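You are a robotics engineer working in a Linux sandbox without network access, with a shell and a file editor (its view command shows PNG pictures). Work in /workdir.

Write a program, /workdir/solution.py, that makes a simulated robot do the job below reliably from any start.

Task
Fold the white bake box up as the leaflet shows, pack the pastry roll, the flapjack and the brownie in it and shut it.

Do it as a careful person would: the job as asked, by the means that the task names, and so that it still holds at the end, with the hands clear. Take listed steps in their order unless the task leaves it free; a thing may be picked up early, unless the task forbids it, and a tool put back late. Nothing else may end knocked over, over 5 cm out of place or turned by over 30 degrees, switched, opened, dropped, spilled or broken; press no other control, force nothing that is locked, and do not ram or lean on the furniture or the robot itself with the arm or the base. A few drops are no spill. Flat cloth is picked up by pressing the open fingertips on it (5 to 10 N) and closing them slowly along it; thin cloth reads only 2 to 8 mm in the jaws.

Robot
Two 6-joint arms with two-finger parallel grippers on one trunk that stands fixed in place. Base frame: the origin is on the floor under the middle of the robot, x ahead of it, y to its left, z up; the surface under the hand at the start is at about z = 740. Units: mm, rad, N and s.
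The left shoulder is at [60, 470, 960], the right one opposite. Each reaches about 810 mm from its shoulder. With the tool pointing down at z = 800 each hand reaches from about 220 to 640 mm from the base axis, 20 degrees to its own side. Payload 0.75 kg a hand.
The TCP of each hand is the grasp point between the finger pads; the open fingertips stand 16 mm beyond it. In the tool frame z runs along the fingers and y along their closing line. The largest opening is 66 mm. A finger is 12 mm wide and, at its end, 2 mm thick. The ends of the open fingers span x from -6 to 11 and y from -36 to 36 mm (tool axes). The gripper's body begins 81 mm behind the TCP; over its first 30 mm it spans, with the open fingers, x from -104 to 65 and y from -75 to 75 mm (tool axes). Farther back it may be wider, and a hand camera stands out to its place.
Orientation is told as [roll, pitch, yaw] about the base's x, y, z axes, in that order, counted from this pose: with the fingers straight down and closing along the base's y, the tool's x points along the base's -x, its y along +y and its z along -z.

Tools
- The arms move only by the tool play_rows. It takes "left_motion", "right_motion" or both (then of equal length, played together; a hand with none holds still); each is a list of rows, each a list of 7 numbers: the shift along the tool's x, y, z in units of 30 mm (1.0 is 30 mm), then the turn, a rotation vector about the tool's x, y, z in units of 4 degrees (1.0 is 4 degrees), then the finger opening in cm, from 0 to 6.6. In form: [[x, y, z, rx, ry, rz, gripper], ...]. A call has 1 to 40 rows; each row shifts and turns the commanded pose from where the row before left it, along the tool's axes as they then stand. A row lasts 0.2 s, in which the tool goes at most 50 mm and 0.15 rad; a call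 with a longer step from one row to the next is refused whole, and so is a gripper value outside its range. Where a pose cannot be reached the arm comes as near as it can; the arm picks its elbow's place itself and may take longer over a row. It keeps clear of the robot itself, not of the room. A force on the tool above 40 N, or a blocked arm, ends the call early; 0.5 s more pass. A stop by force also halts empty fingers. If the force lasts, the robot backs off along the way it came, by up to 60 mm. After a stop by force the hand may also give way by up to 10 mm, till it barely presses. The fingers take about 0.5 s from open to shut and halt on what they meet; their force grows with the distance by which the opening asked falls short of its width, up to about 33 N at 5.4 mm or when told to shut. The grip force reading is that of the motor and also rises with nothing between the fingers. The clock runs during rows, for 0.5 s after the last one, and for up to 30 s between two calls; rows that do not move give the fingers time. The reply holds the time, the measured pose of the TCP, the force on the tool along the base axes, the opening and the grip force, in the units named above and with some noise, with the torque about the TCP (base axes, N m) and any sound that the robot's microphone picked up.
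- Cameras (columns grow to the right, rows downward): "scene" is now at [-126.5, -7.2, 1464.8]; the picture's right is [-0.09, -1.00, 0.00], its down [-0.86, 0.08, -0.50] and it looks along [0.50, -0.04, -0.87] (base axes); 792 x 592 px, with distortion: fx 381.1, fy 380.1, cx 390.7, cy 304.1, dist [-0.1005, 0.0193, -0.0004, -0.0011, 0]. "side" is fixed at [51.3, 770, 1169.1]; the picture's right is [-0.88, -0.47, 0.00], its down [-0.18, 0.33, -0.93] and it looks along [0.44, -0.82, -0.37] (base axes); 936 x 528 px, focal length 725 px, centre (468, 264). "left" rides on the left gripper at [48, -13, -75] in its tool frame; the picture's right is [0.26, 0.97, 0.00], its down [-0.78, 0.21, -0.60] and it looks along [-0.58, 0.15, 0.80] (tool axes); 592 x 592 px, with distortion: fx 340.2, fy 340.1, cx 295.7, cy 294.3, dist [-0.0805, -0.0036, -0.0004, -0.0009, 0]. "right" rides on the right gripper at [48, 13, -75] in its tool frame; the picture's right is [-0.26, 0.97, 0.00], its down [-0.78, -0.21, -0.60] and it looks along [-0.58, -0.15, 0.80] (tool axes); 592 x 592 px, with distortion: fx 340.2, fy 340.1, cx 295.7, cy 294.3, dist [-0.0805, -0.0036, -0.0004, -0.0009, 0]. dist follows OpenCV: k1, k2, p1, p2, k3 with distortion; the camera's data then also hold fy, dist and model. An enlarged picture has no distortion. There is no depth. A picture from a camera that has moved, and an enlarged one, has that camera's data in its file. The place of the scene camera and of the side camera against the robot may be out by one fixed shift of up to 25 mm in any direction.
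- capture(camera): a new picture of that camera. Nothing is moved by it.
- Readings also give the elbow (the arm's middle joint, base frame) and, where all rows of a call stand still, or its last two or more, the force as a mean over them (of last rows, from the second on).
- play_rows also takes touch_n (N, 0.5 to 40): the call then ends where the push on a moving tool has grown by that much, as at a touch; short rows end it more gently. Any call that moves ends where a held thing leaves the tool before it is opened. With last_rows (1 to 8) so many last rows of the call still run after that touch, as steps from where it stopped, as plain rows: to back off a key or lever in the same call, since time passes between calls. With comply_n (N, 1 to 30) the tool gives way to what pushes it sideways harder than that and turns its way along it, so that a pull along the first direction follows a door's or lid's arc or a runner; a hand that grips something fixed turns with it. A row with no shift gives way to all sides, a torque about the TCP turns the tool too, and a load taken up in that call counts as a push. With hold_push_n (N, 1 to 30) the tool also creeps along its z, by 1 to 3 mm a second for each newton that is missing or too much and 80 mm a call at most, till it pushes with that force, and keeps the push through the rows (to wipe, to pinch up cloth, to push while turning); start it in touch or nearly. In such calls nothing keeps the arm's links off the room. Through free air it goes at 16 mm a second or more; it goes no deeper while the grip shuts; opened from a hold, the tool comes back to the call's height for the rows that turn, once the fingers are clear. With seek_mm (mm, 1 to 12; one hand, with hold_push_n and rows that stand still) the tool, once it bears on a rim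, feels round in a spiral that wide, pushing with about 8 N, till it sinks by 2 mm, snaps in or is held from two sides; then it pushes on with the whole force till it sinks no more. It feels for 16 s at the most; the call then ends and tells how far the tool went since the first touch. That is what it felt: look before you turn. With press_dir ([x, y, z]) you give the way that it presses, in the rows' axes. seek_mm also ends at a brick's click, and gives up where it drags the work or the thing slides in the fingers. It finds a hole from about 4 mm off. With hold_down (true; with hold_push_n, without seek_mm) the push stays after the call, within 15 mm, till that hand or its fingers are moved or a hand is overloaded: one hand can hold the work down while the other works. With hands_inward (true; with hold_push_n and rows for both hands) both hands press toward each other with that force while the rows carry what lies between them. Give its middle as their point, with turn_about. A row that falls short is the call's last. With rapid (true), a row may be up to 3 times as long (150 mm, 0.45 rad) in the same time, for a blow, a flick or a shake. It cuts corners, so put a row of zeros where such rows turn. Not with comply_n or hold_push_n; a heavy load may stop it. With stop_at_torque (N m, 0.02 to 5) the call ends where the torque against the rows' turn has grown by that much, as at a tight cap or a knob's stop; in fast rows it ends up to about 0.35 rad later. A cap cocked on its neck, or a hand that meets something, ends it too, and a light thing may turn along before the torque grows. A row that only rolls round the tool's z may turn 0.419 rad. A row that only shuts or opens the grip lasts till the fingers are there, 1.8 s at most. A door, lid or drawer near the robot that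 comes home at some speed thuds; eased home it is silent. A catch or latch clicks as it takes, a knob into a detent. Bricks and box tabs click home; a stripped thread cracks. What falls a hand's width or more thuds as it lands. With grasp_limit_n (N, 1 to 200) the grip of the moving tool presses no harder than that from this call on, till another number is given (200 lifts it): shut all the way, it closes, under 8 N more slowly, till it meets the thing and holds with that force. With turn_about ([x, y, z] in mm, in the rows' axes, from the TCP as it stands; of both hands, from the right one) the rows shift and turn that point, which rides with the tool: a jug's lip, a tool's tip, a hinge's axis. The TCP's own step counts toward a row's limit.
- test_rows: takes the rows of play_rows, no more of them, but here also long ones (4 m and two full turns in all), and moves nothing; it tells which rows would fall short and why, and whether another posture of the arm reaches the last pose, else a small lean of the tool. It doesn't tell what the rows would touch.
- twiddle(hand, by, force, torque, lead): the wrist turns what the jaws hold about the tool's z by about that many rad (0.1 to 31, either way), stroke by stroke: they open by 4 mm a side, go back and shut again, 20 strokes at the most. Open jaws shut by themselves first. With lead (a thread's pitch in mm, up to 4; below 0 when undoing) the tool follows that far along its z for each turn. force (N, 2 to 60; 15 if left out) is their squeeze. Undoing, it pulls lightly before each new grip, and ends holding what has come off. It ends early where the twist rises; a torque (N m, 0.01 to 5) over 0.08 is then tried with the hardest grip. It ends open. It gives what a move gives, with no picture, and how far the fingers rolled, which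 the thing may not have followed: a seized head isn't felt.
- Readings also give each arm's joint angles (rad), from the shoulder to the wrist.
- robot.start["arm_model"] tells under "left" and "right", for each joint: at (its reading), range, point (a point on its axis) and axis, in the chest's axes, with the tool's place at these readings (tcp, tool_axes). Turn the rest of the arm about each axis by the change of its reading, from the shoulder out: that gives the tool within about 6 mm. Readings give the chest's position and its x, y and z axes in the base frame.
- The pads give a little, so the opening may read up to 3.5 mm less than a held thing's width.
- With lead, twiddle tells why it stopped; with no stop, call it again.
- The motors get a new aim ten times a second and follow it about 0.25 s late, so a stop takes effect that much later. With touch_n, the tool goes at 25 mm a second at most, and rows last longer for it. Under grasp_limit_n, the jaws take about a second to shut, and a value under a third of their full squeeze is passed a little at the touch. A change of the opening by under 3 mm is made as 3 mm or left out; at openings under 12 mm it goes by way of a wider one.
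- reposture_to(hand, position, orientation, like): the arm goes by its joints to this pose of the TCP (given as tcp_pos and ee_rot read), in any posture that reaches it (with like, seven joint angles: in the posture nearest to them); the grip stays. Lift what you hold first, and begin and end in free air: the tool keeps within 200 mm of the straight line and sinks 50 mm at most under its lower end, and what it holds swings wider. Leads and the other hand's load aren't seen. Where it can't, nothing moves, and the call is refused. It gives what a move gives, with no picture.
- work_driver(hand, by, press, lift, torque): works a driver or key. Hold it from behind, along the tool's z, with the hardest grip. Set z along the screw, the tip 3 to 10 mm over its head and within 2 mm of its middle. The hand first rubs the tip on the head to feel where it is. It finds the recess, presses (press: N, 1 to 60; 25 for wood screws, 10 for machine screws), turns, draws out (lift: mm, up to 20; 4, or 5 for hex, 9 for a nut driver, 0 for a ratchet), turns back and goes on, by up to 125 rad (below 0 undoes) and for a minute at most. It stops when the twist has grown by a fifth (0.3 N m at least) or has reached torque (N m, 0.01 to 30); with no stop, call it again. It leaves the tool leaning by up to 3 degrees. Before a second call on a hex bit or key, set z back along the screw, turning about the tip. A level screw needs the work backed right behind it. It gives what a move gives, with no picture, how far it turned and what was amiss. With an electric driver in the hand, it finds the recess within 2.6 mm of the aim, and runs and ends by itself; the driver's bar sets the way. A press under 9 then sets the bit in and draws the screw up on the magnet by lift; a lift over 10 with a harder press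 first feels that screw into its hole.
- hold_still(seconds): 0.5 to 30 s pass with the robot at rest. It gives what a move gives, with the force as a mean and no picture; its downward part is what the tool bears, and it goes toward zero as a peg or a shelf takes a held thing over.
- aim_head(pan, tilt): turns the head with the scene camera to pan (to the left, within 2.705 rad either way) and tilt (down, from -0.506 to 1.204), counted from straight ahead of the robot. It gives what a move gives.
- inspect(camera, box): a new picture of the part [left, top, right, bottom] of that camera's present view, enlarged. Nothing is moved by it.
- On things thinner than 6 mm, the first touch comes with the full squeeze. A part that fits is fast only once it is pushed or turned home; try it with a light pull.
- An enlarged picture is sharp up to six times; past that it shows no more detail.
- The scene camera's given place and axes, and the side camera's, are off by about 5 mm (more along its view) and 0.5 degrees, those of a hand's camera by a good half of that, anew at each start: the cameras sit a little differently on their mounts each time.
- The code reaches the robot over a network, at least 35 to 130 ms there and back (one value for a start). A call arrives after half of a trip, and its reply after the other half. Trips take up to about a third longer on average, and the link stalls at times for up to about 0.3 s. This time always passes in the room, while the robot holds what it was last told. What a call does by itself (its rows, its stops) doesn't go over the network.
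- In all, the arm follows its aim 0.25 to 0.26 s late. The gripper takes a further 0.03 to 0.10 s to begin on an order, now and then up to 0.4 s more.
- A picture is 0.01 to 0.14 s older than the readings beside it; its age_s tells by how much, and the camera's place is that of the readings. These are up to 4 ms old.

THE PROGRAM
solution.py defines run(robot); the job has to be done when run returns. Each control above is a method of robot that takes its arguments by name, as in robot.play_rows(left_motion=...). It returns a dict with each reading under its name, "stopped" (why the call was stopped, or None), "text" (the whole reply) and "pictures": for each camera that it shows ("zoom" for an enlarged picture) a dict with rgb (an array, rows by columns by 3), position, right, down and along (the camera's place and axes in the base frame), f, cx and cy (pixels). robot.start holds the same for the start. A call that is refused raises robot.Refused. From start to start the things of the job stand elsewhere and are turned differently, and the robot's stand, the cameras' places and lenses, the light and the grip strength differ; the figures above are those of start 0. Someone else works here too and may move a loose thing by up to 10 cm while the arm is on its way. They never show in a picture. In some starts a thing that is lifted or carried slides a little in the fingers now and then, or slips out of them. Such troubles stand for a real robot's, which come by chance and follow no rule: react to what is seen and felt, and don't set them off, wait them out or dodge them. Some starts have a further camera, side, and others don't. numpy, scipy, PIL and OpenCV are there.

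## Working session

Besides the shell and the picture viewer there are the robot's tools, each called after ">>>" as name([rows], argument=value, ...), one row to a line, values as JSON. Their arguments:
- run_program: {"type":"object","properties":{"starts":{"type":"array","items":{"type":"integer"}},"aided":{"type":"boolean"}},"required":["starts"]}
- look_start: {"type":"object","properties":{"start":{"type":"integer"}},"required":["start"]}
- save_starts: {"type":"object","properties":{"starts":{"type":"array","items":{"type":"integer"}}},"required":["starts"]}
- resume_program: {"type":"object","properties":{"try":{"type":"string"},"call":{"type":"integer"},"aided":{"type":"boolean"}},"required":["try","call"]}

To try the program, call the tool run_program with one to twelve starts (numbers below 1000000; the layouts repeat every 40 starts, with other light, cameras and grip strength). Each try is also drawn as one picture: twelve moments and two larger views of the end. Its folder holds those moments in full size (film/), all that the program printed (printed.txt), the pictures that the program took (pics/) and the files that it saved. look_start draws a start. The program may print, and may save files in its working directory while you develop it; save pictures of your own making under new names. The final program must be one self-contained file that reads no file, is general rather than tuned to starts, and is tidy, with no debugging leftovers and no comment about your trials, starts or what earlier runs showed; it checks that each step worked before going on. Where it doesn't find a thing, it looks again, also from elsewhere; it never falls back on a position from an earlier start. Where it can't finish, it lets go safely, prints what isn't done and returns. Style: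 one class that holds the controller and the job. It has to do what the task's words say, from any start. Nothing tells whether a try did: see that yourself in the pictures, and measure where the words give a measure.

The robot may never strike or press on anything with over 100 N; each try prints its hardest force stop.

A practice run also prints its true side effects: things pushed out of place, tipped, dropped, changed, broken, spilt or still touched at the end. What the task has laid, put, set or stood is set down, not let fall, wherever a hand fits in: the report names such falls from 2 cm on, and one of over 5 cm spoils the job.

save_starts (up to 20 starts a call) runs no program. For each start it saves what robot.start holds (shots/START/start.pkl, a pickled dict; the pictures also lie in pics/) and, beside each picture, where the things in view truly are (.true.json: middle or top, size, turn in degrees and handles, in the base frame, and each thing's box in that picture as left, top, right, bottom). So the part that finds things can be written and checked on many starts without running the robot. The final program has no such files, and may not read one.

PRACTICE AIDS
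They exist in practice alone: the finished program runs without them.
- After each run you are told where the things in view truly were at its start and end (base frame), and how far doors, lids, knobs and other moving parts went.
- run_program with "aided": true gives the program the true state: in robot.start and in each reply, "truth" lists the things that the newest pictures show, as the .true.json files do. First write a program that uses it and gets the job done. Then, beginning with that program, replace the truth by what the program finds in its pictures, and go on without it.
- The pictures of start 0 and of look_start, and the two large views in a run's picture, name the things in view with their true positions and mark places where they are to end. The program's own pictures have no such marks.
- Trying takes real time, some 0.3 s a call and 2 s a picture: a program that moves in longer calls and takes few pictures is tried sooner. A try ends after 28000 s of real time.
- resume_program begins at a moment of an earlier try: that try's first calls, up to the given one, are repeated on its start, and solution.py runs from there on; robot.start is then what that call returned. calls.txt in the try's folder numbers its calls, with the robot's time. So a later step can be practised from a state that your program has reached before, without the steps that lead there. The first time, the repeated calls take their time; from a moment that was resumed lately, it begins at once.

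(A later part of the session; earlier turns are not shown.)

```bash
cd /workdir; cat src/p1.py
```

```text
"""Folds the bake box as the leaflet shows, packs the three bakes in it and shuts it.

Lengths are in mm, forces in N and the angles of hinges and hands in degrees. The box's own frame has its origin
on the table under the middle of the base, +y towards the front wall and +x towards the left side wall. Card springs
back to about 0.58 of the angle it was held at, so each crease is bent well past the angle it is to keep.
"""
import itertools
import re

import cv2
import numpy as np
from scipy.optimize import least_squares, minimize
from scipy.spatial.transform import Rotation

LEFT, RIGHT = HANDS = ('left', 'right')
SIDE = {LEFT: -1, RIGHT: 1}
SHOULDER = {LEFT: np.array([60., 470, 960]), RIGHT: np.array([60., -470, 960])}
REST = {LEFT: np.array([320., 500, 950]), RIGHT: np.array([300., -560, 950])}
UPPER, CRANK, FORE, HAND = np.hypot(300, 60), np.arctan2(60, 300), 300., 200.
Q_MIN = np.array([-3.05, -1.81, 0.26, -3.05, -1.83, -3.05])
Q_MAX = np.array([3.05, 1.22, 3.10, 3.05, 2.19, 3.05])
STIFFNESS = np.array([200., 130, 160, 60, 100, 40])
DOWN = np.diag([-1., 1, -1])
FLANGE = np.array([[0, 0, 1.], [0, 1, 0], [-1, 0, 0]])
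TIP = np.array([3.8, 0, 16.3])
HAND_CORNERS = np.array([(x, y, -97) for x, y in ((-108, 0), (61, 0), (0, 75), (0, -75))] + [(0, 0, 0), (0, 0, -216)])
EX, EY, EZ = np.eye(3)
ZERO = np.zeros(3)
TABLE, CARD, KEPT_SHARE = 740., 3., 0.58

# Places (x, y, yaw) of the box at which the arms reach what they need, clear of the tray and the leaflet.
FOR_WALLS = (390, -235, 0)
FOR_LOCKING = (368, -122, 0)
FOR_NEAR_WING = (388, -150, 0)
FOR_FAR_WING = (382, -135, -8)
FOR_FLAP = (372, -135, -8)
FOR_PACKING = (360, -135, 20)

# Views for the hands' calibration: fingertips from the middle of the blank, then spin, lean and way of the lean.
VIEWS = {
    RIGHT: [(-60, 20, 190, 0, 0, 0), (-70, 20, 130, 0, 30, -110), (-30, 0, 140, 90, 25, -150),
            (-40, 90, 120, 45, 35, 160), (-20, 60, 150, -60, 30, -150), (-60, 80, 100, 20, 20, -60)],
    LEFT: [(20, 310, 160, -130, 45, 50), (50, 210, 150, -130, 35, 100), (-110, 330, 190, -150, 45, 140),
           (-60, 270, 90, 40, 45, 100), (10, 200, 90, 30, 40, 80), (-110, 140, 130, 20, 45, 150)],
}

# Name: length, width, height, squareness, colour (log red/green and red/blue against the card's), place in the box.
BAKES = {
    'pastry roll': (100, 40, 28, 4, (0.24, 0.75), (-40, -5, 0)),
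    'flapjack': (85, 38, 22, 14, (0.28, 0.93), (40, -5, 0)),
    'brownie': (52, 48, 24, 14, (0.37, 0.61), (2, -13, 0)),
}
WOOD = np.array([0.18, 0.47])


def mirrored(half):
    return half + [(-x, y) for x, y in half[::-1]]


def blank_panels():
    """Name: parent, a point of the hinge, the way from the hinge to the free end, outline; all lying flat."""
    panels = {
        'base': (None, (0, 0), (0, 1), mirrored([(91.5, 74), (91.5, -74)])),
        'front': ('base', (0, 74), (0, 1), mirrored([(92.4, 125.2), (92.4, 74)])),
        'top': ('front', (0, 125.2), (0, 1), mirrored([(88.6, 131.9), (88.6, 125.2)])),
        'inner': ('top', (0, 131.9), (0, 1), mirrored([(85.5, 180), (88.4, 131.9)])),
        'back': ('base', (0, -74), (0, -1), mirrored([(91.4, -74), (91.4, -125)])),
        'lid': ('back', (0, -125), (0, -1), mirrored([(87, -125), (87, -263.2)])),
        'flap': ('lid', (0, -263.2), (0, -1), mirrored([(82, -263.2), (70.5, -305.5)])),
    }
    for s, side in ((1, 'left'), (-1, 'right')):
        for name, parent, at, way, shape in (
                ('side', 'base', (91.5, 0), (1, 0), [(91.5, 72), (142, 72), (142, -72), (91.5, -72)]),
                ('front ear', side + ' side', (118, 70.7), (0, 1),
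                 [(94.6, 70.7), (94.6, 129.5), (130.5, 129.5), (140, 110.5), (140, 70.7)]),
                ('back ear', side + ' side', (118, -70.7), (0, -1),
                 [(140, -70.7), (140, -110.5), (130.5, -129.5), (94.6, -129.5), (94.6, -70.7)]),
                ('wing', 'lid', (86.8, -210), (1, 0),
                 [(86.8, -132), (97, -134), (110, -146), (122, -163), (129.5, -179), (129.5, -239.5), (86.8, -255)])):
            panels[f'{side} {name}'] = (parent, (s * at[0], at[1]), (s * way[0], way[1]),
                                        [(s * x, y) for x, y in shape][::s])
    return panels


PANELS = blank_panels()
HINGES = list(PANELS)[1:]
SIDES = ('right side', 'left side')
INDEX = {name: i for i, name in enumerate(PANELS)}


# ---------------------------------------------------------------- geometry and kinematics

def sin(degrees):
    return np.sin(np.radians(degrees))


def cos(degrees):
    return np.cos(np.radians(degrees))


def bearing(v):
    return np.degrees(np.arctan2(v[1], v[0]))


def wrap(degrees, period=360):
    return (degrees + period / 2) % period - period / 2


def rx(degrees):
    c, s = cos(degrees), sin(degrees)
    return np.array([[1, 0, 0], [0, c, -s], [0, s, c]])


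def ry(degrees):
    c, s = cos(degrees), sin(degrees)
    return np.array([[c, 0, s], [0, 1, 0], [-s, 0, c]])


def rz(degrees):
    c, s = cos(degrees), sin(degrees)
    return np.array([[c, -s, 0], [s, c, 0], [0, 0, 1]])


def rotvec(m):
    return Rotation.from_matrix(m).as_rotvec()


def rotmat(v):
    return Rotation.from_rotvec(v).as_matrix()


def unit(v):
    v = np.asarray(v, float)
    return v / (np.linalg.norm(v, axis=-1, keepdims=True) + 1e-12)


def tilted(spin, lean=0, way=0):
    """Tool axes: fingers down and turned by spin, then the wrist leant over towards the bearing 'way'."""
    return rz(way) @ ry(lean) @ rz(spin - way) @ DOWN


def chain(hand, q):
    """The TCP, the tool's axes, and a point and the axis of each joint."""
    s, base, a = SIDE[hand], SHOULDER[hand], np.degrees(q)
    heading = rz(s * a[0])
    elbow = base + heading @ ry(a[1] + np.degrees(CRANK))[:, 2] * UPPER
    fore = heading @ ry(a[1] + a[2] - 90)
    wrist = elbow + fore[:, 0] * FORE
    rolled = fore @ rx(s * a[3])
    bent = rolled @ ry(a[4])
    tool = bent @ rx(s * a[5]) @ FLANGE
    points = np.array([base, base, elbow, wrist, wrist, wrist])
    axes = np.array([s * EZ, heading[:, 1], heading[:, 1], s * fore[:, 0], rolled[:, 1], s * bent[:, 0]])
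    return wrist + tool[:, 2] * HAND, tool, points, axes


def fk(hand, q):
    return chain(hand, q)[:2]


def ik(hand, p, tool, near=None):
    s = SIDE[hand]
    w = p - tool[:, 2] * HAND - SHOULDER[hand]
    heading, r, d = np.arctan2(w[1], w[0]), np.hypot(w[0], w[1]), np.linalg.norm(w)
    if not 60 < d < UPPER + FORE - 0.3:
        return None
    a = np.arctan2(r, w[2]) - np.arccos((UPPER ** 2 + d * d - FORE ** 2) / (2 * UPPER * d))
    f = np.arctan2(UPPER * np.cos(a) - w[2], r - UPPER * np.sin(a))
    m = (rz(np.degrees(heading)) @ ry(np.degrees(f))).T @ tool @ FLANGE.T
    q = np.array([s * heading, a - CRANK, f - a + CRANK + np.pi / 2, s * np.arctan2(m[1, 0], -m[2, 0]),
                  np.arccos(np.clip(m[0, 0], -1, 1)), s * np.arctan2(m[0, 1], m[0, 2])])
    flipped = q * [1, 1, 1, 1, -1, 1] + [0, 0, 0, np.pi, 0, np.pi]
    if near is None:
        return q if abs(q[3]) < 2.4 else wrap(flipped, 2 * np.pi)
    return min((near + wrap(x - near, 2 * np.pi) for x in (q, flipped)), key=lambda x: np.abs(x - near).sum())


def gravity(hand, q):
    _, tool, points, axes = chain(hand, q)
    base, elbow, wrist = points[0], points[2], points[3]
    torque = np.zeros(6)
    for mass, centre, last in ((0.8, base + 0.6 * (elbow - base), 2), (0.9, elbow + 0.6 * (wrist - elbow), 3),
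                               (0.65, wrist + tool @ [-10, 0, 85], 6)):
        arm = (centre - points[:last]) / 1000
        torque[:last] += 9.81 * mass * (axes[:last, 1] * arm[:, 0] - axes[:last, 0] * arm[:, 1])
    return torque


def frames(state):
    """For a state (x, y, yaw, hinge angles): rotation and shift of each panel's middle plane from the flat blank."""
    spins, shifts = [rz(state[2])], [np.array([state[0], state[1], TABLE + CARD / 2])]
    for name, angle in zip(HINGES, state[3:]):
        parent, at, way, _ = PANELS[name]
        at, k = np.array([*at, 0.]), INDEX[parent]
        fold = rx(angle * way[1]) if way[1] else ry(-angle * way[0])
        spins.append(spins[k] @ fold)
        shifts.append(shifts[k] + spins[k] @ (at - fold @ at))
    return np.array(spins), np.array(shifts)


def panel_corners(state):
    return [np.c_[shape, np.zeros(len(shape))] @ spin.T + shift
            for spin, shift, (*_, shape) in zip(*frames(state), PANELS.values())]


def first_hit(spins, shifts, eye, points, skip=-1):
    """For rays from the eye through the points: how far along (1 at the point) they first meet a panel, and which."""
    hits = np.full((len(PANELS), len(points)), np.inf)
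    for k, (*_, shape) in enumerate(PANELS.values()):
        start, rays = (eye - shifts[k]) @ spins[k], (points - eye) @ spins[k]
        t = -start[2] / (rays[:, 2] + 1e-9)
        hit, inside = start[:2] + t[:, None] * rays[:, :2], (t > 0) & (skip != k)
        for a, b in zip(np.array(shape, float), np.roll(shape, -1, 0)):
            inside &= (hit - a) @ unit([a[1] - b[1], b[0] - a[0]]) < 1
        hits[k, inside] = t[inside]
    return hits.min(0), np.where(np.isinf(hits.min(0)), -1, hits.argmin(0))


def edge_table(step=5):
    """Points along the panels' edges: place, tangent, panel, whether cut rather than creased, whether of a slot."""
    rows = []
    loops = [(name, shape) for name, (*_, shape) in PANELS.items()]
    loops += [('base', [(x - 18, 65.5), (x + 18, 65.5), (x + 18, 70.2), (x - 18, 70.2)]) for x in (-50, 50)]
    for number, (name, shape) in enumerate(loops):
        slot = number >= len(PANELS)
        creases = [] if slot else [p for n, p in PANELS.items() if name in (n, p[0]) and p[0]]
        for a, b in zip(np.array(shape, float), np.roll(shape, -1, 0)):
            length = np.linalg.norm(b - a)
            for u in np.linspace(3, length - 3, int(length / step)) / length if length > 10 else ():
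                p = a + u * (b - a)
                cut = all(abs((p - at) @ np.array(way)) > 1.5 for _, at, way, _ in creases)
                if name == 'inner' and p[1] > 179 and 30 < abs(p[0]) < 70:
                    p = p + [0, 3] if 36 < abs(p[0]) < 64 else None
                if p is not None:
                    rows.append([*p, 0, *((b - a) / length), 0, INDEX[name], cut, slot])
    rows = np.array(rows)
    return rows[:, :3], rows[:, 3:6], rows[:, 6].astype(int), rows[:, 7] > 0, rows[:, 8] > 0


EDGE_AT, EDGE_ALONG, EDGE_PANEL, EDGE_CUT, EDGE_SLOT = edge_table()
FLAT = np.zeros(3 + len(HINGES))
ON_OUTLINE = first_hit(*frames(FLAT), 1e5 * EZ, EDGE_AT + 8 * np.cross(EZ, EDGE_ALONG) + TABLE * EZ)[1] < 0


# ---------------------------------------------------------------- vision

def project(pic, points, eye, axes):
    d = (points - eye) @ axes
    z = np.maximum(d[..., 2], 1.)
    x, y = d[..., 0] / z, d[..., 1] / z
    if 'dist' in pic:
        k1, k2, p1, p2, k3 = pic['dist']
        r = np.minimum(x * x + y * y, 2.5)
        s = 1 + k1 * r + k2 * r * r + k3 * r ** 3
        x, y = x * s + 2 * p1 * x * y + p2 * (r + 2 * x * x), y * s + p1 * (r + 2 * y * y) + 2 * p2 * x * y
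    return np.stack([pic['cx'] + pic['f'] * x, pic['cy'] + pic.get('fy', pic['f']) * y], -1)


def in_view(pic, cam, points):
    uv, sight = project(pic, points, *cam), unit(points - cam[0])
    return (uv > 5).all(-1) & (uv < np.array(pic['rgb'].shape[1::-1]) - 6).all(-1) & (sight @ cam[1][:, 2] > 0.55)


def told_pose(pic):
    return np.array(pic['position'], float), np.stack([pic['right'], pic['down'], pic['along']], 1).astype(float)


def mount(hand, error=np.zeros(6)):
    """Place and axes of a hand's camera in the tool's frame."""
    s = SIDE[hand]
    axes = np.array([[-0.2568 * s, -0.7752, -0.5772], [0.9665, -0.206 * s, -0.1534 * s], [0, -0.5973, 0.802]])
    return np.array([47.85, 12.3 * s, -74.6]) + error[:3], rotmat(error[3:]) @ rotmat(rotvec(axes))


def prepare(pic):
    """Adds to a picture how white each pixel is, and where no dark body (an arm, a finger) hides the view."""
    rgb = pic['smooth'] = cv2.GaussianBlur(pic['rgb'].astype(np.float32), (0, 0), 0.7)
    level = np.percentile(rgb[..., 2], 98)
    dark = cv2.morphologyEx((rgb[..., 0] < 0.36 * level).astype(np.uint8), cv2.MORPH_OPEN, np.ones((9, 9)))
    pic['white'] = (rgb[..., 2] - 0.6 * rgb[..., 0]) / level
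    pic['clear'] = 1 - cv2.dilate(dark, np.ones((9, 9))).astype(np.float32)
    return pic


def sample(image, uv):
    grid = uv.astype(np.float32).reshape(-1, *uv.shape[-2:])
    found = cv2.remap(image, grid[..., 0], grid[..., 1], cv2.INTER_LINEAR, borderMode=cv2.BORDER_REPLICATE)
    return found.reshape(uv.shape[:-1] + image.shape[2:])


def tints(rgb):
    return np.log((rgb[..., :1] + 3) / (rgb[..., 1:] + 3))


def image_normals(pic, cam, points, tangents, outward):
    uv = project(pic, points, *cam)
    normal = unit((project(pic, points + 0.1 * tangents, *cam) - uv)[:, ::-1] * [1, -1])
    normal *= np.where(((project(pic, points + 0.1 * outward, *cam) - uv) * normal).sum(1) < 0, -1, 1)[:, None]
    return uv, normal


def peak(score, steps):
    rows = np.arange(len(score))
    k = np.clip(score.argmax(1), 1, score.shape[1] - 2)
    a, b, c = score[rows, k - 1], score[rows, k], score[rows, k + 1]
    shift = np.clip(0.5 * (a - c) / np.minimum(a - 2 * b + c, -1e-6), -0.5, 0.5)
    return steps[k] + shift * (steps[1] - steps[0]), b


def placed(points, box):
    return np.asarray(points, float) @ rz(box[2]).T + [box[0], box[1], TABLE]


def match_outline(pic, cam, state):
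    """Edge points of the panels lying flat that agree with one camera pose near the given one, or None."""
    flat = ON_OUTLINE & (frames(state)[0][EDGE_PANEL, 2, 2] > cos(3))
    points, along = EDGE_AT[flat] + CARD * EZ, EDGE_ALONG[flat] @ rz(state[2]).T
    places = placed(points, state)
    for reach in (40, 25, 12, 6, 3):
        uv, normal = image_normals(pic, cam, places, along, np.cross(EZ, along))
        steps = np.arange(-reach - 6, reach + 6.01, 0.5)
        rgb = sample(pic['smooth'], uv[:, None] + normal[:, None] * steps[:, None])
        blue, tint = rgb[..., 2], (rgb[..., 0] - rgb[..., 2]) / (rgb[..., 0] + rgb[..., 2] + 10)
        shift, strength = peak((blue[:, 10:-14] - blue[:, 14:-10]) * (tint[:, 24:] - tint[:, 6:-18] > 0.1),
                               steps[12:-12])
        found, good = uv + normal * shift[:, None], (strength > 8) & in_view(pic, cam, places)
        if good.sum() < 25:
            return None
        centre = places[good].mean(0)

        def moved(x):
            spin = rotmat(x[3:] / 200)
            return centre + spin @ (cam[0] - centre) + x[:3], spin @ cam[1]

        fit = least_squares(lambda x: np.r_[((project(pic, places, *moved(x)) - found) * normal).sum(1) * good,
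                                            x * 0.01 * reach], np.zeros(6), loss='cauchy', f_scale=reach / 6)
        cam = moved(fit.x)
    agree = good & (np.abs(fit.fun[:-6]) < 0.8)
    if agree.sum() < max(40, 0.7 * good.sum()):
        return None
    card, wood = (np.median(tints(sample(pic['smooth'], (found + normal * d)[agree])), 0) for d in (-7, 14))
    return dict(pic=pic, points=points[agree], found=found[agree], normal=normal[agree], tints=(card, wood))


def match_fingers(hand, pics):
    """Edge points of the open fingers in the pictures of their hand's camera."""
    rows = []
    for s in (1, -1):
        y = s * pics[0]['opening'] / 2
        for a, b, outward, count in (([-1.07, y, 16.36], [8.61, y, 16.36], EZ, 6),
                                     ([-1.07, y, 16.36], [-15.07, y + s * 3.76, -23.64], -EX, 12),
                                     ([8.61, y + s * 2.66, 16.36], [13.81, y + s * 12.88, -8.64], [0, s, 0.4], 10)):
            along = unit(np.subtract(b, a))
            rows += [(p, along, outward) for p in np.linspace(a + 1.5 * along, b - 1.5 * along, count)]
    points, tangents, outward = np.array(rows, float).transpose(1, 0, 2)
    grey = np.max([p['smooth'].mean(2) for p in pics], 0)
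    grey = np.minimum(grey, 2 * np.percentile(grey, 10) + 60)
    pic, (eye, axes), error = pics[0], mount(hand), np.zeros(3)
    for reach in (30, 18, 8, 4, 3):
        uv, normal = image_normals(pic, (eye + error, axes), points, tangents, outward)
        steps = np.arange(-reach - 1, reach + 1.01, 0.25)
        line = sample(grey, uv[:, None] + normal[:, None] * steps[:, None])
        shift, strength = peak(line[:, 8:] - line[:, :-8], steps[4:-4])
        found, good = uv + normal * shift[:, None], strength > 12
        fit = least_squares(lambda x: np.r_[((project(pic, points, eye + x, axes) - found) * normal).sum(1) * good,
                                            x * 0.03 * reach], error, loss='cauchy', f_scale=reach / 6)
        error = fit.x
    good &= np.abs(fit.fun[:-3]) < 1.2
    return dict(pic=pic, points=points[good], found=found[good], normal=normal[good])


def edge_points(spins, shifts, which, face):
    k = EDGE_PANEL[which]
    return np.einsum('nij,nj->ni', spins[k], EDGE_AT[which] + face[:, None] * EZ * CARD / 2) + shifts[k]


def visible_edges(pic, cam, spins, shifts):
    """Edge points at which white card is seen to end: numbers, faces, pixels and picture normals out of the white.

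    An outer face is brightest when turned up, grey when upright and brown, like the table, when turned down.
    """
    every, k = np.arange(len(EDGE_AT)), EDGE_PANEL
    faces = np.sign(((cam[0] - shifts) * spins[:, :, 2]).sum(1))
    up = faces * spins[:, 2, 2]
    white, bright = up > np.where(faces > 0, -0.3, -0.08), np.r_[up > np.where(faces > 0, -0.3, 0.4), False]
    face, normal = faces[k], spins[k, :, 2]
    points = edge_points(spins, shifts, every, face)
    along = np.einsum('nij,nj->ni', spins[k], EDGE_ALONG)
    outward, back = np.cross(normal, along), -face[:, None] * normal * CARD
    uv, across = image_normals(pic, cam, points, along, outward)
    rim = ((project(pic, points + back, *cam) - uv) * across).sum(1)
    breadth = ((uv - project(pic, points - 8 * outward, *cam)) * across).sum(1)
    beside = points + 3.5 * outward + back * np.where(rim > 0, 1, 0.5)[:, None]
    (depth, behind), distance = first_hit(spins, shifts, cam[0], beside, k), np.linalg.norm(points - cam[0], axis=1)
    outline = (~bright[k] | (breadth < 2)) & EDGE_CUT & bright[behind] & (np.abs(rim) + breadth > 2)
    outline &= (depth - 1) * distance > 12
    ends = (EDGE_CUT & (rim > 1.2) & (outward[:, 2] > -0.5)) | ((behind < 0) & (bright[k] | (outward[:, 2] > 0.5)))
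    shut_lid = (k == INDEX['lid']) & (up[k] > 0.9) & (face < 0)
    good = outline | (white[k] & (breadth > 2) & (ends | EDGE_SLOT | shut_lid))
    good &= (1 - first_hit(spins, shifts, cam[0], points - 3 * outward, k)[0]) * distance < 1
    good &= in_view(pic, cam, points)
    face, across = np.where(outline & (rim > 0), -face, face), np.where(outline[:, None], -across, across)
    return every[good], face[good], project(pic, edge_points(spins, shifts, every, face), *cam)[good], across[good]


def edge_profile(pic, uv, across, reach):
    """How much like the end of a white face the picture looks at each half pixel along the normals."""
    if not len(uv):
        return np.zeros((0, int(4 * reach) + 1))
    line = uv[:, None] + across[:, None] * np.arange(-reach - 1.5, reach + 1.51, 0.5)[:, None]
    white = sample(pic['white'], line)
    return (white[:, :-6] - white[:, 6:]) * sample(pic['clear'], line)[:, 3:-3] / 0.3


def edge_marks(view, state, panels=PANELS):
    """For each edge point of these panels that should show in a view, how clearly it does (0 to 1)."""
    which, _, uv, across = visible_edges(*view, *frames(state))
    keep = np.isin(EDGE_PANEL[which], [INDEX[name] for name in panels])
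    if keep.any():
        keep &= sample(view[0]['clear'], uv) > 0.5
    return np.clip(edge_profile(view[0], uv[keep], across[keep], 2.5).max(1) / 0.5, 0, 1)


def fit_box(views, state, spread):
    """Fits a state of the box, known to within the spread, to views (picture, camera pose)."""
    free = np.flatnonzero(spread > 0)
    slack = [[1.5, 1.5, 1, 0.004, 0.004, 0.004 * (len(views) > 1)]] + [[0, 0, 1, 0.006, 0.006, 0]] * (len(views) - 1)
    scale = np.r_[spread[free], np.ravel(slack)]
    y, cover = np.zeros(len(scale)), np.eye(len(scale))

    def unpack(y):
        now, cams = state.copy(), []
        now[free] += (y * scale)[:len(free)]
        for (_, (eye, axes)), nudge in zip(views, (y * scale)[len(free):].reshape(-1, 6)):
            spot, spin = eye + axes[:, 2] * (TABLE - eye[2]) / min(axes[2, 2], -0.5), rotmat(nudge[3:])
            cams.append((spot + spin @ (eye - spot) + nudge[:3], spin @ axes))
        return now, frames(now), cams

    def offsets(y, seen):
        _, panels, cams = unpack(y)
        return np.concatenate([((project(pic, edge_points(*panels, which, face), *cam) - uv) * across).sum(1)
                               for (pic, _), cam, (which, face, uv, across) in zip(views, cams, seen)])

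    for _ in range(7):
        _, panels, cams = unpack(y)
        seen = [visible_edges(pic, cam, *panels) for (pic, _), cam in zip(views, cams)]
        if sum(len(s[0]) for s in seen) < 10:
            break
        slope = np.stack([offsets(y + 1e-3 * e, seen) for e in np.eye(len(y))], 1) / 1e-3
        doubt = np.sqrt(np.einsum('ni,ij,nj->n', slope, cover, slope) + 1.5)
        reach = int(min(2.5 * doubt.max(), 70)) + 2
        steps = np.arange(-reach, reach + 0.01, 0.5)
        score = np.vstack([edge_profile(pic, uv, across, reach) for (pic, _), (*_, uv, across) in zip(views, seen)])
        crest = (score >= np.roll(score, 1, 1)) & (score >= np.roll(score, -1, 1))
        best = (np.clip(score, 0, 0.6) * crest * np.exp(-0.25 * (steps / doubt[:, None]) ** 2)).argmax(1)
        found, strength = peak(np.where(np.abs(np.arange(len(steps)) - best[:, None]) < 2, score, -1), steps)
        trust = np.clip(strength / 0.3 - 0.5, 0, 1) * (np.abs(found) < 2.5 * doubt + 1)
        move = np.zeros(len(y))
        for width in (1, 0.5, 0.25, 0.25):
            noise = np.hypot(width * doubt, 0.8)
            weight = trust / (1 + ((found - slope @ move) / noise) ** 2) ** 2 / (noise ** 2 * 6)
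            known = slope.T @ (slope * weight[:, None]) + np.eye(len(y))
            move = np.linalg.solve(known, slope.T @ (weight * found) - y)
        y, cover = y + move, np.linalg.inv(known) + cover * 0.3
    now, _, cams = unpack(y)
    return now, [(pic, cam) for (pic, _), cam in zip(views, cams)]


def table_grid(cell, z):
    xs, ys = np.arange(100, 850, cell), np.arange(-800, 600, cell)
    return np.stack([*np.meshgrid(xs, ys, indexing='ij'), np.full((len(xs), len(ys)), z)], -1)


def stamp(polygons, cell, half):
    """A picture, on the table's grid, of polygons given about its middle."""
    image = np.zeros((2 * half + 1, 2 * half + 1), np.uint8)
    for polygon in polygons:
        cv2.fillPoly(image, [np.round((polygon[:, 1::-1] / cell + half) * 8).astype(np.int32)], 1, shift=3)
    return image


def search_box(view, state, yaws, cell=4.):
    """Coarse search for the box's outline against the table: likely places (x, y, yaw), best first."""
    pic, (eye, _) = view
    grid, half, found = table_grid(cell, TABLE), int(360 / cell), []
    uv = project(pic, grid, *view[1])
    known, tint = in_view(*view, grid) & (sample(pic['clear'], uv) > 0.5), tints(sample(pic['smooth'], uv))[..., 1]
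    near = known & (np.abs(grid[..., 0] - 420) < 200) & (np.abs(grid[..., 1] + 200) < 450)
    if near.sum() < 500:
        return []
    card, wood = np.percentile(tint[near], [8, 70])
    evidence = np.clip((card + wood - 2 * tint) / (wood - card + 1e-6) * 2, -1, 1) * known
    evidence = np.pad(evidence.astype(np.float32), half)
    for yaw in yaws:
        rays = [corners - eye for corners in panel_corners(np.r_[state[:2], yaw, state[3:]])]
        shape = stamp([(eye + r * (TABLE - eye[2]) / r[:, 2:])[:, :2] - state[:2] for r in rays], cell, half)
        ring = np.ones((9, 9))
        pattern = 2.3 * shape - cv2.dilate(shape, ring) - cv2.erode(shape, ring)
        match = cv2.matchTemplate(evidence, pattern.astype(np.float32), cv2.TM_CCORR)
        best = np.unravel_index(match.argmax(), match.shape)
        found.append((match[best], (*grid[best][:2], yaw)))
    return [place for _, place in sorted(found, reverse=True)]


def bake_shape(name):
    *size, power = BAKES[name][:4]
    ways = np.array([(cos(b) * cos(a), cos(b) * sin(a), sin(b))
                     for a in range(0, 360, 15) for b in (-60, -35, -15, 0, 15, 35, 60)])
    return (ways / (np.abs(ways) ** power).sum(1, keepdims=True) ** (1 / power) + EZ) * size / 2 + 3.5 * EZ


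def likeness(pic, name, uv):
    """From 1 where a picture has this bake's colour to -1 where it has another; 0 where an arm is in the way."""
    tint = sample(pic['tints'], uv)
    own, wood = (np.linalg.norm((tint - colour) * [3, 1], axis=-1) for colour in (BAKES[name][4], WOOD))
    return np.clip((np.minimum(wood, 0.36) - own) / 0.1, -1, 1) * sample(pic['unhidden'], uv)


def fit_bake(view, name, start, spread):
    """Fits a bake's outline to the patch of its colour: its place (x, y, yaw), a mark of up to 3 and its tint."""
    (pic, cam), shape = view, bake_shape(name)
    scale = pic['f'] / np.linalg.norm(placed(15 * EZ, start) - cam[0])

    def outline(place):
        hull = cv2.convexHull(project(pic, placed(shape, place), *cam).astype(np.float32))[:, 0]
        hull = np.vstack([hull, hull[:1]])
        run = np.r_[0, np.cumsum(np.linalg.norm(np.diff(hull, axis=0), axis=1))]
        rim = np.stack([np.interp(np.linspace(0, run[-1], 72, endpoint=False), run, c) for c in hull.T], 1)
        outward = unit(np.roll(rim, -1, 0) - np.roll(rim, 1, 0))[:, ::-1] * [scale, -scale]
        inside = [rim.mean(0) + share * (rim - rim.mean(0)) for share in (0.25, 0.55)]
        return np.array(inside + [rim + d * outward for d in (-4, -1.5, 1.5, 4)])

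    def mark(place):
        lines = outline(place)
        seen = (lines > 0).all(-1) & (lines < pic['rgb'].shape[1::-1]).all(-1)
        return (likeness(pic, name, lines) * seen).mean(1) @ [0.5, 0.5, 0.5, 0.5, -0.5, -0.5]

    spread = np.array([spread, spread, 1.5 * spread])
    fit = minimize(lambda x: 0.02 * x @ x - mark(start + x * spread), np.zeros(3), method='Nelder-Mead',
                   options=dict(initial_simplex=np.vstack([ZERO, np.eye(3)]) - 0.25, xatol=0.03, fatol=0.003))
    place = start + fit.x * spread
    return place, mark(place), np.median(sample(pic['tints'], outline(place)[:2]).reshape(-1, 2), 0)


def search_bakes(view, cell=3.):
    """The places (x, y, yaw) of the bakes that show in a view, by name."""
    pic, cam = view
    grid, half, options = table_grid(cell, TABLE + 17), int(75 / cell), []
    for name, (length, width, _, _, colour, _) in BAKES.items():
        alike = np.pad(likeness(pic, name, project(pic, grid, *cam)) * in_view(*view, grid), half).astype(np.float32)
        corners = np.array([(1, 1, 0), (1, -1, 0), (-1, -1, 0), (-1, 1, 0)]) * [length + 4, width + 4, 0] / 2
        yaws, matches = np.arange(0, 180, 10), []
        for yaw in yaws:
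            shape = stamp([corners @ rz(yaw).T], cell, half)
            pattern = 1.6 * shape - 0.6 * cv2.dilate(shape, np.ones((7, 7)))
            matches.append(cv2.matchTemplate(alike, pattern.astype(np.float32), cv2.TM_CCORR))
        best, fits = np.max(matches, 0), [(None, 0.)]
        for _ in range(4):
            at = np.unravel_index(best.argmax(), best.shape)
            best[np.linalg.norm(grid - grid[at], axis=-1) < 35] = -np.inf
            place, mark, tint = fit_bake(view, name, np.r_[grid[at][:2], yaws[np.argmax([m[at] for m in matches])]], 8)
            if mark > 1.3:
                fits.append((place, mark - min(np.linalg.norm((tint - colour) * [6, 2]), 1.5) - 0.7))
        options.append(fits)

    def merit(choice):
        spots = [place[:2] for place, _ in choice if place is not None]
        apart = all(np.linalg.norm(a - b) > 30 for a, b in itertools.combinations(spots, 2))
        return sum(mark for _, mark in choice) if apart else -1

    choice = max(itertools.product(*options), key=merit)
    return {name: place for name, (place, _) in zip(BAKES, choice) if place is not None}
```

```bash
cd /workdir; cat src/p2.py | sed -n 1,330p
```

```text
class BakeBoxJob:
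    """The controller of both arms and the job. A step that fails raises RuntimeError."""

    def __init__(self, robot):
        self.robot, self.last = robot, robot.start
        self.troubles = (RuntimeError, robot.Refused)
        self.offset = {h: np.zeros(6) for h in HANDS}
        self.cam_error = {camera: np.zeros(6) for camera in (*HANDS, 'scene')}
        self.tints, self.scene = {}, None
        self.slide = {h: np.zeros(6) for h in HANDS}
        self.bias = {h: np.zeros((2, 6)) for h in HANDS}
        self.load = {h: ZERO for h in HANDS}
        self.grip = {h: 66. for h in HANDS}
        self.sent = {h: self.read_joints(h) for h in HANDS}
        self.goal = dict(self.sent)
        self.box = np.array(FOR_WALLS, float)
        self.angle = dict.fromkeys(HINGES, 0.)
        self.doubt = dict.fromkeys(HINGES, 0.)
        self.bakes = {}
        self.carrying = self.clicked = False

    # ------------------------------------------------------------ arms

    def call(self, name, **args):
        reply = getattr(self.robot, name)(**args)
        self.last = {**self.last, **reply}
        self.clicked |= bool(re.search('heard.*click', reply.get('text', '')))
        return reply

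    def wait(self, seconds):
        self.call('hold_still', seconds=seconds)

    def opening(self, hand):
        return self.last[hand + '_opening']

    def read_joints(self, hand):
        coarse = np.delete(np.array(self.last[hand + '_joint angles'], float), 2)
        tool = Rotation.from_euler('xyz', self.last[hand + '_ee_rot']).as_matrix() @ DOWN
        fine = ik(hand, np.array(self.last[hand + '_tcp_pos'], float), tool, coarse)
        return coarse if fine is None or np.abs(fine - coarse).max() > 0.006 else (fine + coarse) / 2

    def tip_pose(self, hand, q):
        """The true middle of the fingertips and the tool's axes at these joint readings."""
        p, tool = fk(hand, q + self.offset[hand])
        return p + tool @ TIP, tool

    def aim(self, hand):
        return self.tip_pose(hand, self.goal[hand])[0]

    def lag(self, hand):
        """How far the fingertips are from where they should be."""
        return self.tip_pose(hand, self.read_joints(hand))[0] - self.aim(hand)

    def solve(self, hand, tip, tool, near=None):
        """The joint readings for a pose, with the tool leant off the wrist's singular line; None out of reach."""
        for _ in range(25):
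            q = ik(hand, tip - tool @ TIP, tool, None if near is None else near + self.offset[hand])
            if q is None:
                return None
            q = q - self.offset[hand]
            if abs(q[4]) > 0.15:
                break
            tool = rotmat(np.copysign(0.01, q[4]) * chain(hand, q + self.offset[hand])[3][4]) @ tool
        return q if (q > Q_MIN + 0.01).all() and (q < Q_MAX - 0.01).all() else None

    def drive(self, hand, q, load):
        """The joint command under which the soft arm comes to q, against its friction and pushing with the load."""
        g, slide = gravity(hand, q), self.slide[hand]
        sag = np.array([0, 3.0, 4.0, 15, 0, 0]) * g
        friction = np.array([3.5, 17 + 0.7 * abs(g[1]), 10, 3.5, 4.5, 4.5])
        learnt = (self.bias[hand][0] * (1 - slide) + self.bias[hand][1] * (1 + slide)) / 2
        p, tool, points, axes = chain(hand, q)
        push = np.cross(axes, p + tool @ TIP - points) @ load / 1000 / STIFFNESS
        return np.clip(q + (slide * friction - sag) / 1000 + learnt + push, Q_MIN, Q_MAX)

    def rows(self, hand, q, grip, load):
        """The rows that take the commanded pose on to these joint angles, opening and push."""
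        self.slide[hand] = np.clip(self.slide[hand] + (q - self.goal[hand]) / 0.002, -1, 1)
        command = self.drive(hand, q, load)
        (p0, t0), (p1, t1) = fk(hand, self.sent[hand]), fk(hand, command)
        twist = rotvec(t0.T @ t1)
        count = int(max(np.linalg.norm(p1 - p0) / 48, np.linalg.norm(twist) / 0.145)) + 1
        self.goal[hand], self.sent[hand], self.grip[hand], self.load[hand] = q, command, grip, load
        return [[*map(float, (t0 @ rotmat(twist * k / count)).T @ (p1 - p0) / count / 30),
                 *map(float, np.degrees(twist) / count / 4), float(np.clip(grip / 10, 0, 6.6))] for k in range(count)]

    def play(self, hand, steps, **options):
        """Plays steps (joint angles, opening, push), going on where a call ends early for a harmless reason."""
        shortfalls = 0
        while steps:
            rows, owners = [], []
            for index, step in enumerate(steps):
                rows += self.rows(hand, *step)
                owners += [index] * (len(rows) - len(owners))
                if len(rows) > 34:
                    break
            reply, done = self.call('play_rows', **{hand + '_motion': rows}, **options), owners[-1] + 1
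            stopped, short = reply['stopped'], re.search(r'out of reach.*?row (\d+)', reply['text'])
            if stopped or short:
                self.resync(hand)
            if short:
                done, shortfalls = owners[min(int(short.group(1)), len(owners)) - 1] + 1, shortfalls + 1
                if shortfalls > 5:
                    raise RuntimeError(f'the {hand} arm cannot follow')
            if stopped:
                other = HANDS[hand == LEFT]
                kept = self.goal[other], self.grip[other], self.load[other]
                self.resync(other)
                if self.carrying or 'left the tool' not in stopped:
                    raise RuntimeError(stopped)
                self.call('play_rows', **{other + '_motion': self.rows(other, *kept)})
                row = re.search(r'row (\d+)', stopped)
                done = owners[min(int(row.group(1)), len(owners)) - 1] + 1 if row else done
                self.call('play_rows', **{hand + '_motion': self.rows(hand, *steps[done - 1])})
            steps = steps[done:]

    def resync(self, hand):
        """Makes the commanded pose the measured one, so that it is known again."""
        q = self.read_joints(hand)
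        p, tool = fk(hand, q)
        try:
            self.call('reposture_to', hand=hand, position=p.tolist(),
                      orientation=Rotation.from_matrix(tool @ DOWN).as_euler('xyz').tolist())
        except self.robot.Refused:
            pass
        self.sent[hand], self.goal[hand] = q, np.clip(self.read_joints(hand), Q_MIN + 0.02, Q_MAX - 0.02)
        self.slide[hand], self.load[hand] = np.zeros(6), ZERO

    def move(self, hand, *points, speed=100, spin=0.45, **options):
        """Goes straight through points (tip, tool, opening, push); what is None or left out stays as it is."""
        q, steps = self.goal[hand], []
        old = (*self.tip_pose(hand, q), self.grip[hand], self.load[hand])
        for point in points:
            new = [last if x is None else x for x, last in zip((*point, None, None, None, None), old)]
            twist = rotvec(new[1] @ old[1].T)
            count = int(np.ceil(max(np.linalg.norm(new[0] - old[0]) / speed, np.linalg.norm(twist) / spin,
                                    np.linalg.norm(new[3] - old[3]) / 15, 0.1) / 0.2))
            for u in np.arange(1, count + 1) / count:
                tip, _, grip, load = (a + u * (b - a) for a, b in zip(old, new))
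                q = self.solve(hand, tip, rotmat(u * twist) @ old[1], q)
                if q is None:
                    raise RuntimeError(f'the {hand} hand cannot reach {np.round(new[0])}')
                steps.append((q, grip, load))
            old = new
        self.play(hand, steps, **options)

    def swing(self, hand, tip, tool, grip=None):
        """Goes by the joints through free air, with no part of the hand sinking under the lower end of the way."""
        start, end = self.goal[hand], self.solve(hand, tip, tool)
        if end is None:
            raise RuntimeError(f'the {hand} hand cannot reach {np.round(tip)}')

        def lowest(q):
            p, axes = self.tip_pose(hand, q)
            return p[2] + (HAND_CORNERS @ axes[2]).min()

        change, floor, steps = np.abs(end - start), min(lowest(start), lowest(end)), []
        count = int(max(change @ [700, 650, 500, 200, 220, 0] / 26, change.sum() / 0.1, 1)) + 1
        for q in np.linspace(start, end, count + 1)[1:]:
            q = q - EY[[0, 1, 0, 0, 0, 0]] * max(floor - lowest(q), 0) / 400
            steps.append((q, self.grip[hand] if grip is None else grip, ZERO))
        self.play(hand, steps)

    def settle(self, hand):
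        """In free air: takes out what friction and sag have left between the aim and the readings."""
        for _ in range(3):
            error, slide = self.goal[hand] - self.read_joints(hand), self.slide[hand]
            wrong = np.flatnonzero(np.abs(error) * [550, 500, 350, 200, 220, 60] > 1.2)
            if not len(wrong):
                return
            for j in wrong:
                if abs(slide[j]) > 0.9:
                    way = int(slide[j] > 0)
                    self.bias[hand][way, j] = np.clip(self.bias[hand][way, j] + 0.5 * error[j], -0.012, 0.012)
                slide[j] = np.sign(error[j])
            self.move(hand, (), ())

    def push(self, hand, force):
        self.move(hand, (None, None, None, -force * EZ))

    def squeeze(self, hand, opening, force=200):
        self.move(hand, (None, None, opening), (), grasp_limit_n=force)

    def rise(self, hand, height):
        """Stops pushing and takes the fingertips up to this height over the table, drawing in where it must."""
        tip, tool = self.tip_pose(hand, self.goal[hand])
        if tip[2] < TABLE + height - 1 or self.load[hand].any():
            tip[2] = max(tip[2], TABLE + height)
            while np.linalg.norm(tip - 216 * tool[:, 2] - SHOULDER[hand]) > 602:
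                tip = tip + 3 * unit(SHOULDER[hand] - tip)
            self.move(hand, (None, None, None, ZERO), (tip,), speed=120)

    def travel(self, hand, pose, height):
        """Goes, no lower than this height, to stand over a pose (tip, tool, opening)."""
        self.rise(hand, height)
        self.swing(hand, np.r_[pose[0][:2], max(TABLE + height, pose[0][2] + 15)], *pose[1:3])

    def descend(self, hand, pose):
        """Goes level to stand over a pose, then straight down to it."""
        self.move(hand, (np.r_[pose[0][:2], self.aim(hand)[2]], *pose[1:]), pose, speed=70)

    def land(self, hand, pose, force, **options):
        """Comes down on a surface from above and presses on it."""
        tip, tool, grip = pose
        self.descend(hand, (tip + 8 * EZ, tool, grip))
        self.settle(hand)
        self.move(hand, (tip,), (None, None, None, -force * EZ), speed=20, **options)

    def park(self, hand):
        if np.linalg.norm(self.aim(hand) - REST[hand]) > 40:
            self.rise(hand, min(self.box_height() + 25, 230 if hand == RIGHT else 110))
            self.swing(hand, REST[hand], DOWN, 66)
            self.resync(hand)

    def withdraw(self):
        """Lets go of whatever is held, a bake only once it is low, and takes both hands out of the way."""
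        carrying, self.carrying = self.carrying, False
        for hand in HANDS:
            self.resync(hand)
            if hand == LEFT and carrying and self.opening(hand) > 15:
                low = np.r_[self.aim(hand)[:2], min(self.aim(hand)[2], TABLE + 14)]
                try:
                    self.move(hand, (low,), speed=25, touch_n=8)
                except self.troubles:
                    pass
            self.squeeze(hand, min(66, self.opening(hand) + (10 if hand == LEFT and self.bakes else 28)))
        try:
            self.park(RIGHT)
        except self.troubles:
            pass
        self.park(LEFT)
        self.park(RIGHT)

    def best_flip(self, poses):
        """Which way round (0 or 180) the right hand goes through poses(flip) with the least roll of its wrist."""
        def roll(flip):
            q, most = None, 0
            for tip, tool, *_ in poses(flip):
                q = self.solve(RIGHT, tip, tool, q)
                if q is None:
                    break
                most = max(most, abs(q[5]))
            return most + 10 * (q is None)
        return min((0, 180), key=roll)

    def reach(self, pose, rolls):
        """The last of these rolls up to which the right hand follows pose(roll) smoothly."""
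        q, best = self.goal[RIGHT], rolls[0]
        for roll in rolls:
            new = self.solve(RIGHT, *pose(roll)[:2], q)
            if new is None or new[1] > 1.05 or (roll > rolls[0] and np.abs(new - q).max() > 0.25):
                break
            best, q = roll, new
        return best

    # ------------------------------------------------------------ the box's frame

    def state(self, angles=()):
        return np.r_[self.box, list({**self.angle, **dict(angles)}.values())]

    def world(self, point):
        return placed(point, self.box)

    def local(self, point):
        return (point - self.world(ZERO)) @ rz(self.box[2])

    def spot(self, panel, point, angles=()):
        """Where a point of the flat blank (z from the card's middle, inward) lies in the box's frame."""
        spins, shifts = frames(self.state(angles))
        return self.local(spins[INDEX[panel]] @ point + shifts[INDEX[panel]])

    def box_height(self):
        return np.vstack(panel_corners(self.state()))[:, 2].max() - TABLE

    def pose(self, point, spin, lean=0, way=0, opening=None):
        return self.world(point), rz(self.box[2]) @ tilted(spin, lean, way), opening

    def leaning(self, hand, point, lean, opening=0):
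        """A pose at a point of the box with the wrist leant towards the shoulder, for reach."""
        tip = self.world(point)
        way = bearing(SHOULDER[hand] - tip)
        return tip, tilted(way + 180, lean, way), opening

    def stand(self, foot, way, roll, width, flip, opening=None):
        """A pose with one fingertip at the foot and the other that far off towards 'way', raised by the roll."""
        across = rz(way) @ [cos(roll), 0, sin(roll)]
        return self.pose(foot + across * width / 2, way - 90 + flip, roll, way + 180,
                         width if opening is None else opening)

    def expect(self, name, angle, doubt):
        self.angle[name], self.doubt[name] = angle, doubt

    # ------------------------------------------------------------ seeing

    def view(self, camera, around=None, size=None):
        """A picture and its camera's true pose; of the scene camera also enlarged, around a point."""
        if around is None:
            pic = dict(self.call('capture', camera=camera)['pictures'][camera])
            self.scene = pic if camera == 'scene' else self.scene
        else:
            eye, axes = self.cam_pose(self.scene)
            middle, shape = project(self.scene, around, eye, axes), np.array(self.scene['rgb'].shape[1::-1])
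            half = size * self.scene['f'] / np.linalg.norm(around - eye) * shape / shape[0]
            corner = np.clip(middle - half, 0, shape - 2 * half)
            box = np.r_[corner, corner + 2 * half].astype(int).tolist()
            pic = dict(self.call('inspect', camera=camera, box=box)['pictures']['zoom'])
        pic['camera'] = camera
        if camera in HANDS:
            (eye, axes), (at, turned) = told_pose(pic), mount(camera)
            tool, read = rotmat(rotvec(axes @ turned.T)), self.read_joints(camera)
            q = ik(camera, eye - tool @ at, tool, read)
            pic['q'] = q if q is not None and np.abs(q - read).max() < 0.02 else read
            pic['opening'] = self.opening(camera)
        return prepare(pic), self.cam_pose(pic)

    def cam_pose(self, pic):
        camera = pic['camera']
        error = self.cam_error[camera]
        if camera == 'scene':
            eye, axes = told_pose(pic)
            return eye + error[:3], rotmat(error[3:]) @ axes
        (p, tool), (at, turned) = fk(camera, pic['q'] + self.offset[camera]), mount(camera, error)
        return p + tool @ at, tool @ turned

    def box_view(self):
        corners = np.vstack(panel_corners(self.state()))
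        middle = (corners.min(0) + corners.max(0)) / 2
        return self.view('scene', middle, np.linalg.norm(corners - middle, axis=1).max() + 35)

    def fit(self, views, state, slack):
```

```bash
cd /workdir; sed -n 1,60p src/p3.py; echo ......; sed -n 686,740p src/p3.py; grep -n "def find_bakes" -A42 src/p2.py; grep -n "def colour_view" -A25 src/p2.py
```

```text
    # ------------------------------------------------------------ moving the box

    def insist(self, done, act, tries=4, measure=None):
        """Acts until done() holds; after a try that went wrong the hands draw back and the box is measured anew."""
        for _ in range(tries):
            if done():
                return
            try:
                act()
            except self.troubles as trouble:
                print(f'trying again, as {trouble}')
                self.withdraw()
                doubtful = [name for name in HINGES if self.doubt[name] > 5]
                measure() if measure and doubtful else self.survey(*doubtful)
        if not done():
            raise RuntimeError(f'{tries} tries did not do it')

    def misplaced(self, target):
        return np.hypot(*(self.box - target)[:2]) + 2.5 * abs(wrap(self.box[2] - target[2]))

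    def draw_near(self):
        """Presses the fingertips on the flat blank and draws it, without turning it, to where it is easy to reach."""
        def target():
            return np.array([408 + max(0, -0.8 * wrap(self.box[2], 180)), FOR_WALLS[1], self.box[2]])

        def act():
            flip = self.best_flip(lambda f: [self.pose((0, -30, CARD), 90 + f)])
            self.hover(lambda: self.pose((0, -30, CARD), 90 + flip, opening=66), height=60)
            self.land(RIGHT, self.pose((0, -30, CARD), 90 + flip, opening=66), 5)
            self.box = target()
            self.move(RIGHT, self.pose((0, -30, CARD), 90 + flip), speed=60)
            self.survey()

        self.insist(lambda: self.misplaced(target()) < 30, act)

    def place(self, target, tolerance=12):
        self.insist(lambda: self.misplaced(target) < tolerance, lambda: self.carry_box(target), 7)

    def carry_box(self, target):
        """Pinches a side wall that stands, the nearer if both do, and slides the box by it towards the target."""
        wall, sx = ('right side', -1) if self.angle['right side'] > 60 else ('left side', 1)
        turn = wrap(target[2] - self.box[2])
        end = np.array([*(target[:2] if abs(turn) < 80 else self.box[:2]), self.box[2] + np.clip(turn, -80, 80)])

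        def pose(flip, box=None):
            box = self.box if box is None else box
            return placed(self.spot(wall, (sx * 121, 0, 0)), box), rz(box[2]) @ tilted(90 + flip), 22

        flip = self.best_flip(lambda f: [pose(f, box) for box in np.linspace(self.box, end, 4)])
        self.hover(lambda: pose(flip), height=max(85, self.box_height() + 25))
        self.descend(RIGHT, pose(flip))
        self.squeeze(RIGHT, 0, 15)
        if self.opening(RIGHT) < 0.9 or self.lag(RIGHT)[2] > 8:
            raise RuntimeError('the wall is not between the fingers')
        self.move(RIGHT, *[pose(flip, box)[:2] for box in np.linspace(self.box, end, 4)[1:]], speed=80, spin=0.3)
        self.box = end
        self.squeeze(RIGHT, 22)
        self.survey()

    # ------------------------------------------------------------ creasing
......
        self.insist(lambda: raised() < (2.5 if pressed else 0.5), act, 7, self.measure_lid)

    # ------------------------------------------------------------ the job

    def steps(self):
        return [
            ('find the flat box', self.find_blank),
            ('measure the right arm', lambda: self.calibrate(RIGHT)),
            ('draw the box near', self.draw_near),
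            ('fold up the nearer side', lambda: self.crease(SIDES[int(cos(self.box[2]) < 0)], 77, 88)),
            ('turn the box square', lambda: self.place(FOR_WALLS)),
            ('measure both arms', lambda: self.calibrate(RIGHT, LEFT)),
            ('fold up the other side', self.fold_other_side),
            ('fold in the right ears', lambda: self.fold_ears('right', -1)),
            ('fold in the left ears', lambda: self.fold_ears('left', 1)),
            ('raise the front wall', self.raise_front),
            ('lock the front wall', self.fold_front),
            ('fold the right wing', lambda: self.crease('right wing', 88, 92, FOR_NEAR_WING)),
            ('fold the left wing', lambda: self.crease('left wing', 88, 94, FOR_FAR_WING)),
            ('fold the flap', lambda: self.crease('flap', 50, 58, FOR_FLAP)),
            ('raise the back wall', lambda: self.insist(lambda: self.angle['back'] > 24, self.raise_back)),
            *[(f'pack the {name}', lambda name=name: self.pack(name)) for name in BAKES],
            ('shut the lid', self.shut),
        ]

    def work(self):
        steps = self.steps()
        try:
            while steps:
                steps[0][1]()
                print(f'done: {steps.pop(0)[0]}')
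        except self.troubles as trouble:
            print(f'stopped, as {trouble}; not done: {", ".join(name for name, _ in steps)}')
            try:
                self.withdraw()
            except self.troubles as trouble:
                print(f'the hands could not be drawn back: {trouble}')


def run(robot):
    BakeBoxJob(robot).work()
413:    def find_bakes(self, wanted):
414-        self.park(LEFT)
415-        for zoom in ((np.array([450, 90, TABLE]), 400), (np.array([430, -100, TABLE]), 450), ()):
416-            self.bakes = search_bakes(self.colour_view('scene', *zoom))
417-            if wanted in self.bakes:
418-                return
419-        raise RuntimeError(f'the {wanted} is not to be seen')
420-
421-    def find_blank(self):
422-        for hand in HANDS:
423-            self.resync(hand)
424-            self.park(hand)
425-        for pan, tilt in ((-0.1, 0.9), (-0.4, 0.9), (0.25, 0.9), (-0.1, 0.7)):
426-            self.call('aim_head', pan=pan, tilt=tilt)
427-            self.box = self.locate(self.view('scene'), np.arange(0, 360, 5))[0][:3]
428-            view = self.box_view()
429-            self.box = self.fit([view], self.state(), 8)[0][:3]
430-            match = match_outline(*view, self.state())
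431-            if match:
432-                self.box[2] = wrap(self.box[2])
433-                return self.adjust([match], {})
434-        raise RuntimeError('the flat box is not to be seen')
435-
436-    def calibrate(self, *hands):
437-        """Finds the arms' joint offsets and the cameras' true mounts from views of the flat blank."""
438-        for _ in range(3):
439-            start, matches, fingers = self.box.copy(), [match_outline(*self.box_view(), self.state())], {}
440-            for hand in hands:
441-                middle, pics = self.world((0, -60, 0)), []
442-                for x, y, z, *turn in VIEWS[hand]:
443-                    tip, tool = middle + (x, y, z), tilted(*turn)
444-                    if self.solve(hand, tip, tool) is not None:
445-                        self.swing(hand, tip, tool, 66)
446-                        self.settle(hand)
447-                        view = self.view(hand)
448-                        pics.append(view[0])
449-                        matches.append(match_outline(*view, self.state()))
450-                fingers[hand] = match_fingers(hand, pics) if pics else None
451-                self.park(hand)
452-            self.survey()
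453-            matches = [m for m in matches if m]
454-            cameras = [m['pic']['camera'] for m in matches]
455-            unmoved = self.misplaced(start) < 6
403:    def colour_view(self, camera, *zoom):
404-        """A view with each pixel's tint against the card's, and with where no black arm or finger hides it."""
405-        pic, cam = self.view(camera, *zoom)
406-        card, wood = self.tints[camera]
407-        rgb = cv2.GaussianBlur(pic['smooth'], (0, 0), 1)
408-        pic['tints'] = ((tints(rgb) - card) * WOOD.sum() / (wood - card).sum()).astype(np.float32)
409-        black = (rgb[..., 0] < 0.28 * np.percentile(rgb[..., 0], 95)) & (pic['tints'][..., 0] < 0.2)
410-        pic['unhidden'] = 1 - (black & (pic['clear'] < 0.5)).astype(np.float32)
411-        return pic, cam
412-
413-    def find_bakes(self, wanted):
414-        self.park(LEFT)
415-        for zoom in ((np.array([450, 90, TABLE]), 400), (np.array([430, -100, TABLE]), 450), ()):
416-            self.bakes = search_bakes(self.colour_view('scene', *zoom))
417-            if wanted in self.bakes:
418-                return
419-        raise RuntimeError(f'the {wanted} is not to be seen')
420-
421-    def find_blank(self):
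422-        for hand in HANDS:
423-            self.resync(hand)
424-            self.park(hand)
425-        for pan, tilt in ((-0.1, 0.9), (-0.4, 0.9), (0.25, 0.9), (-0.1, 0.7)):
426-            self.call('aim_head', pan=pan, tilt=tilt)
427-            self.box = self.locate(self.view('scene'), np.arange(0, 360, 5))[0][:3]
428-            view = self.box_view()
```

```bash
cd /workdir; printf "def run(robot):\n    r = robot.capture(camera='scene')\n    for t in r.get('truth', []):\n        if 'bake ' in str(t.get('name')) and 'box' not in str(t.get('name')):\n            print(t)\n" > solution.py; cat solution.py
```

```text
def run(robot):
    r = robot.capture(camera='scene')
    for t in r.get('truth', []):
        if 'bake ' in str(t.get('name')) and 'box' not in str(t.get('name')):
            print(t)
```

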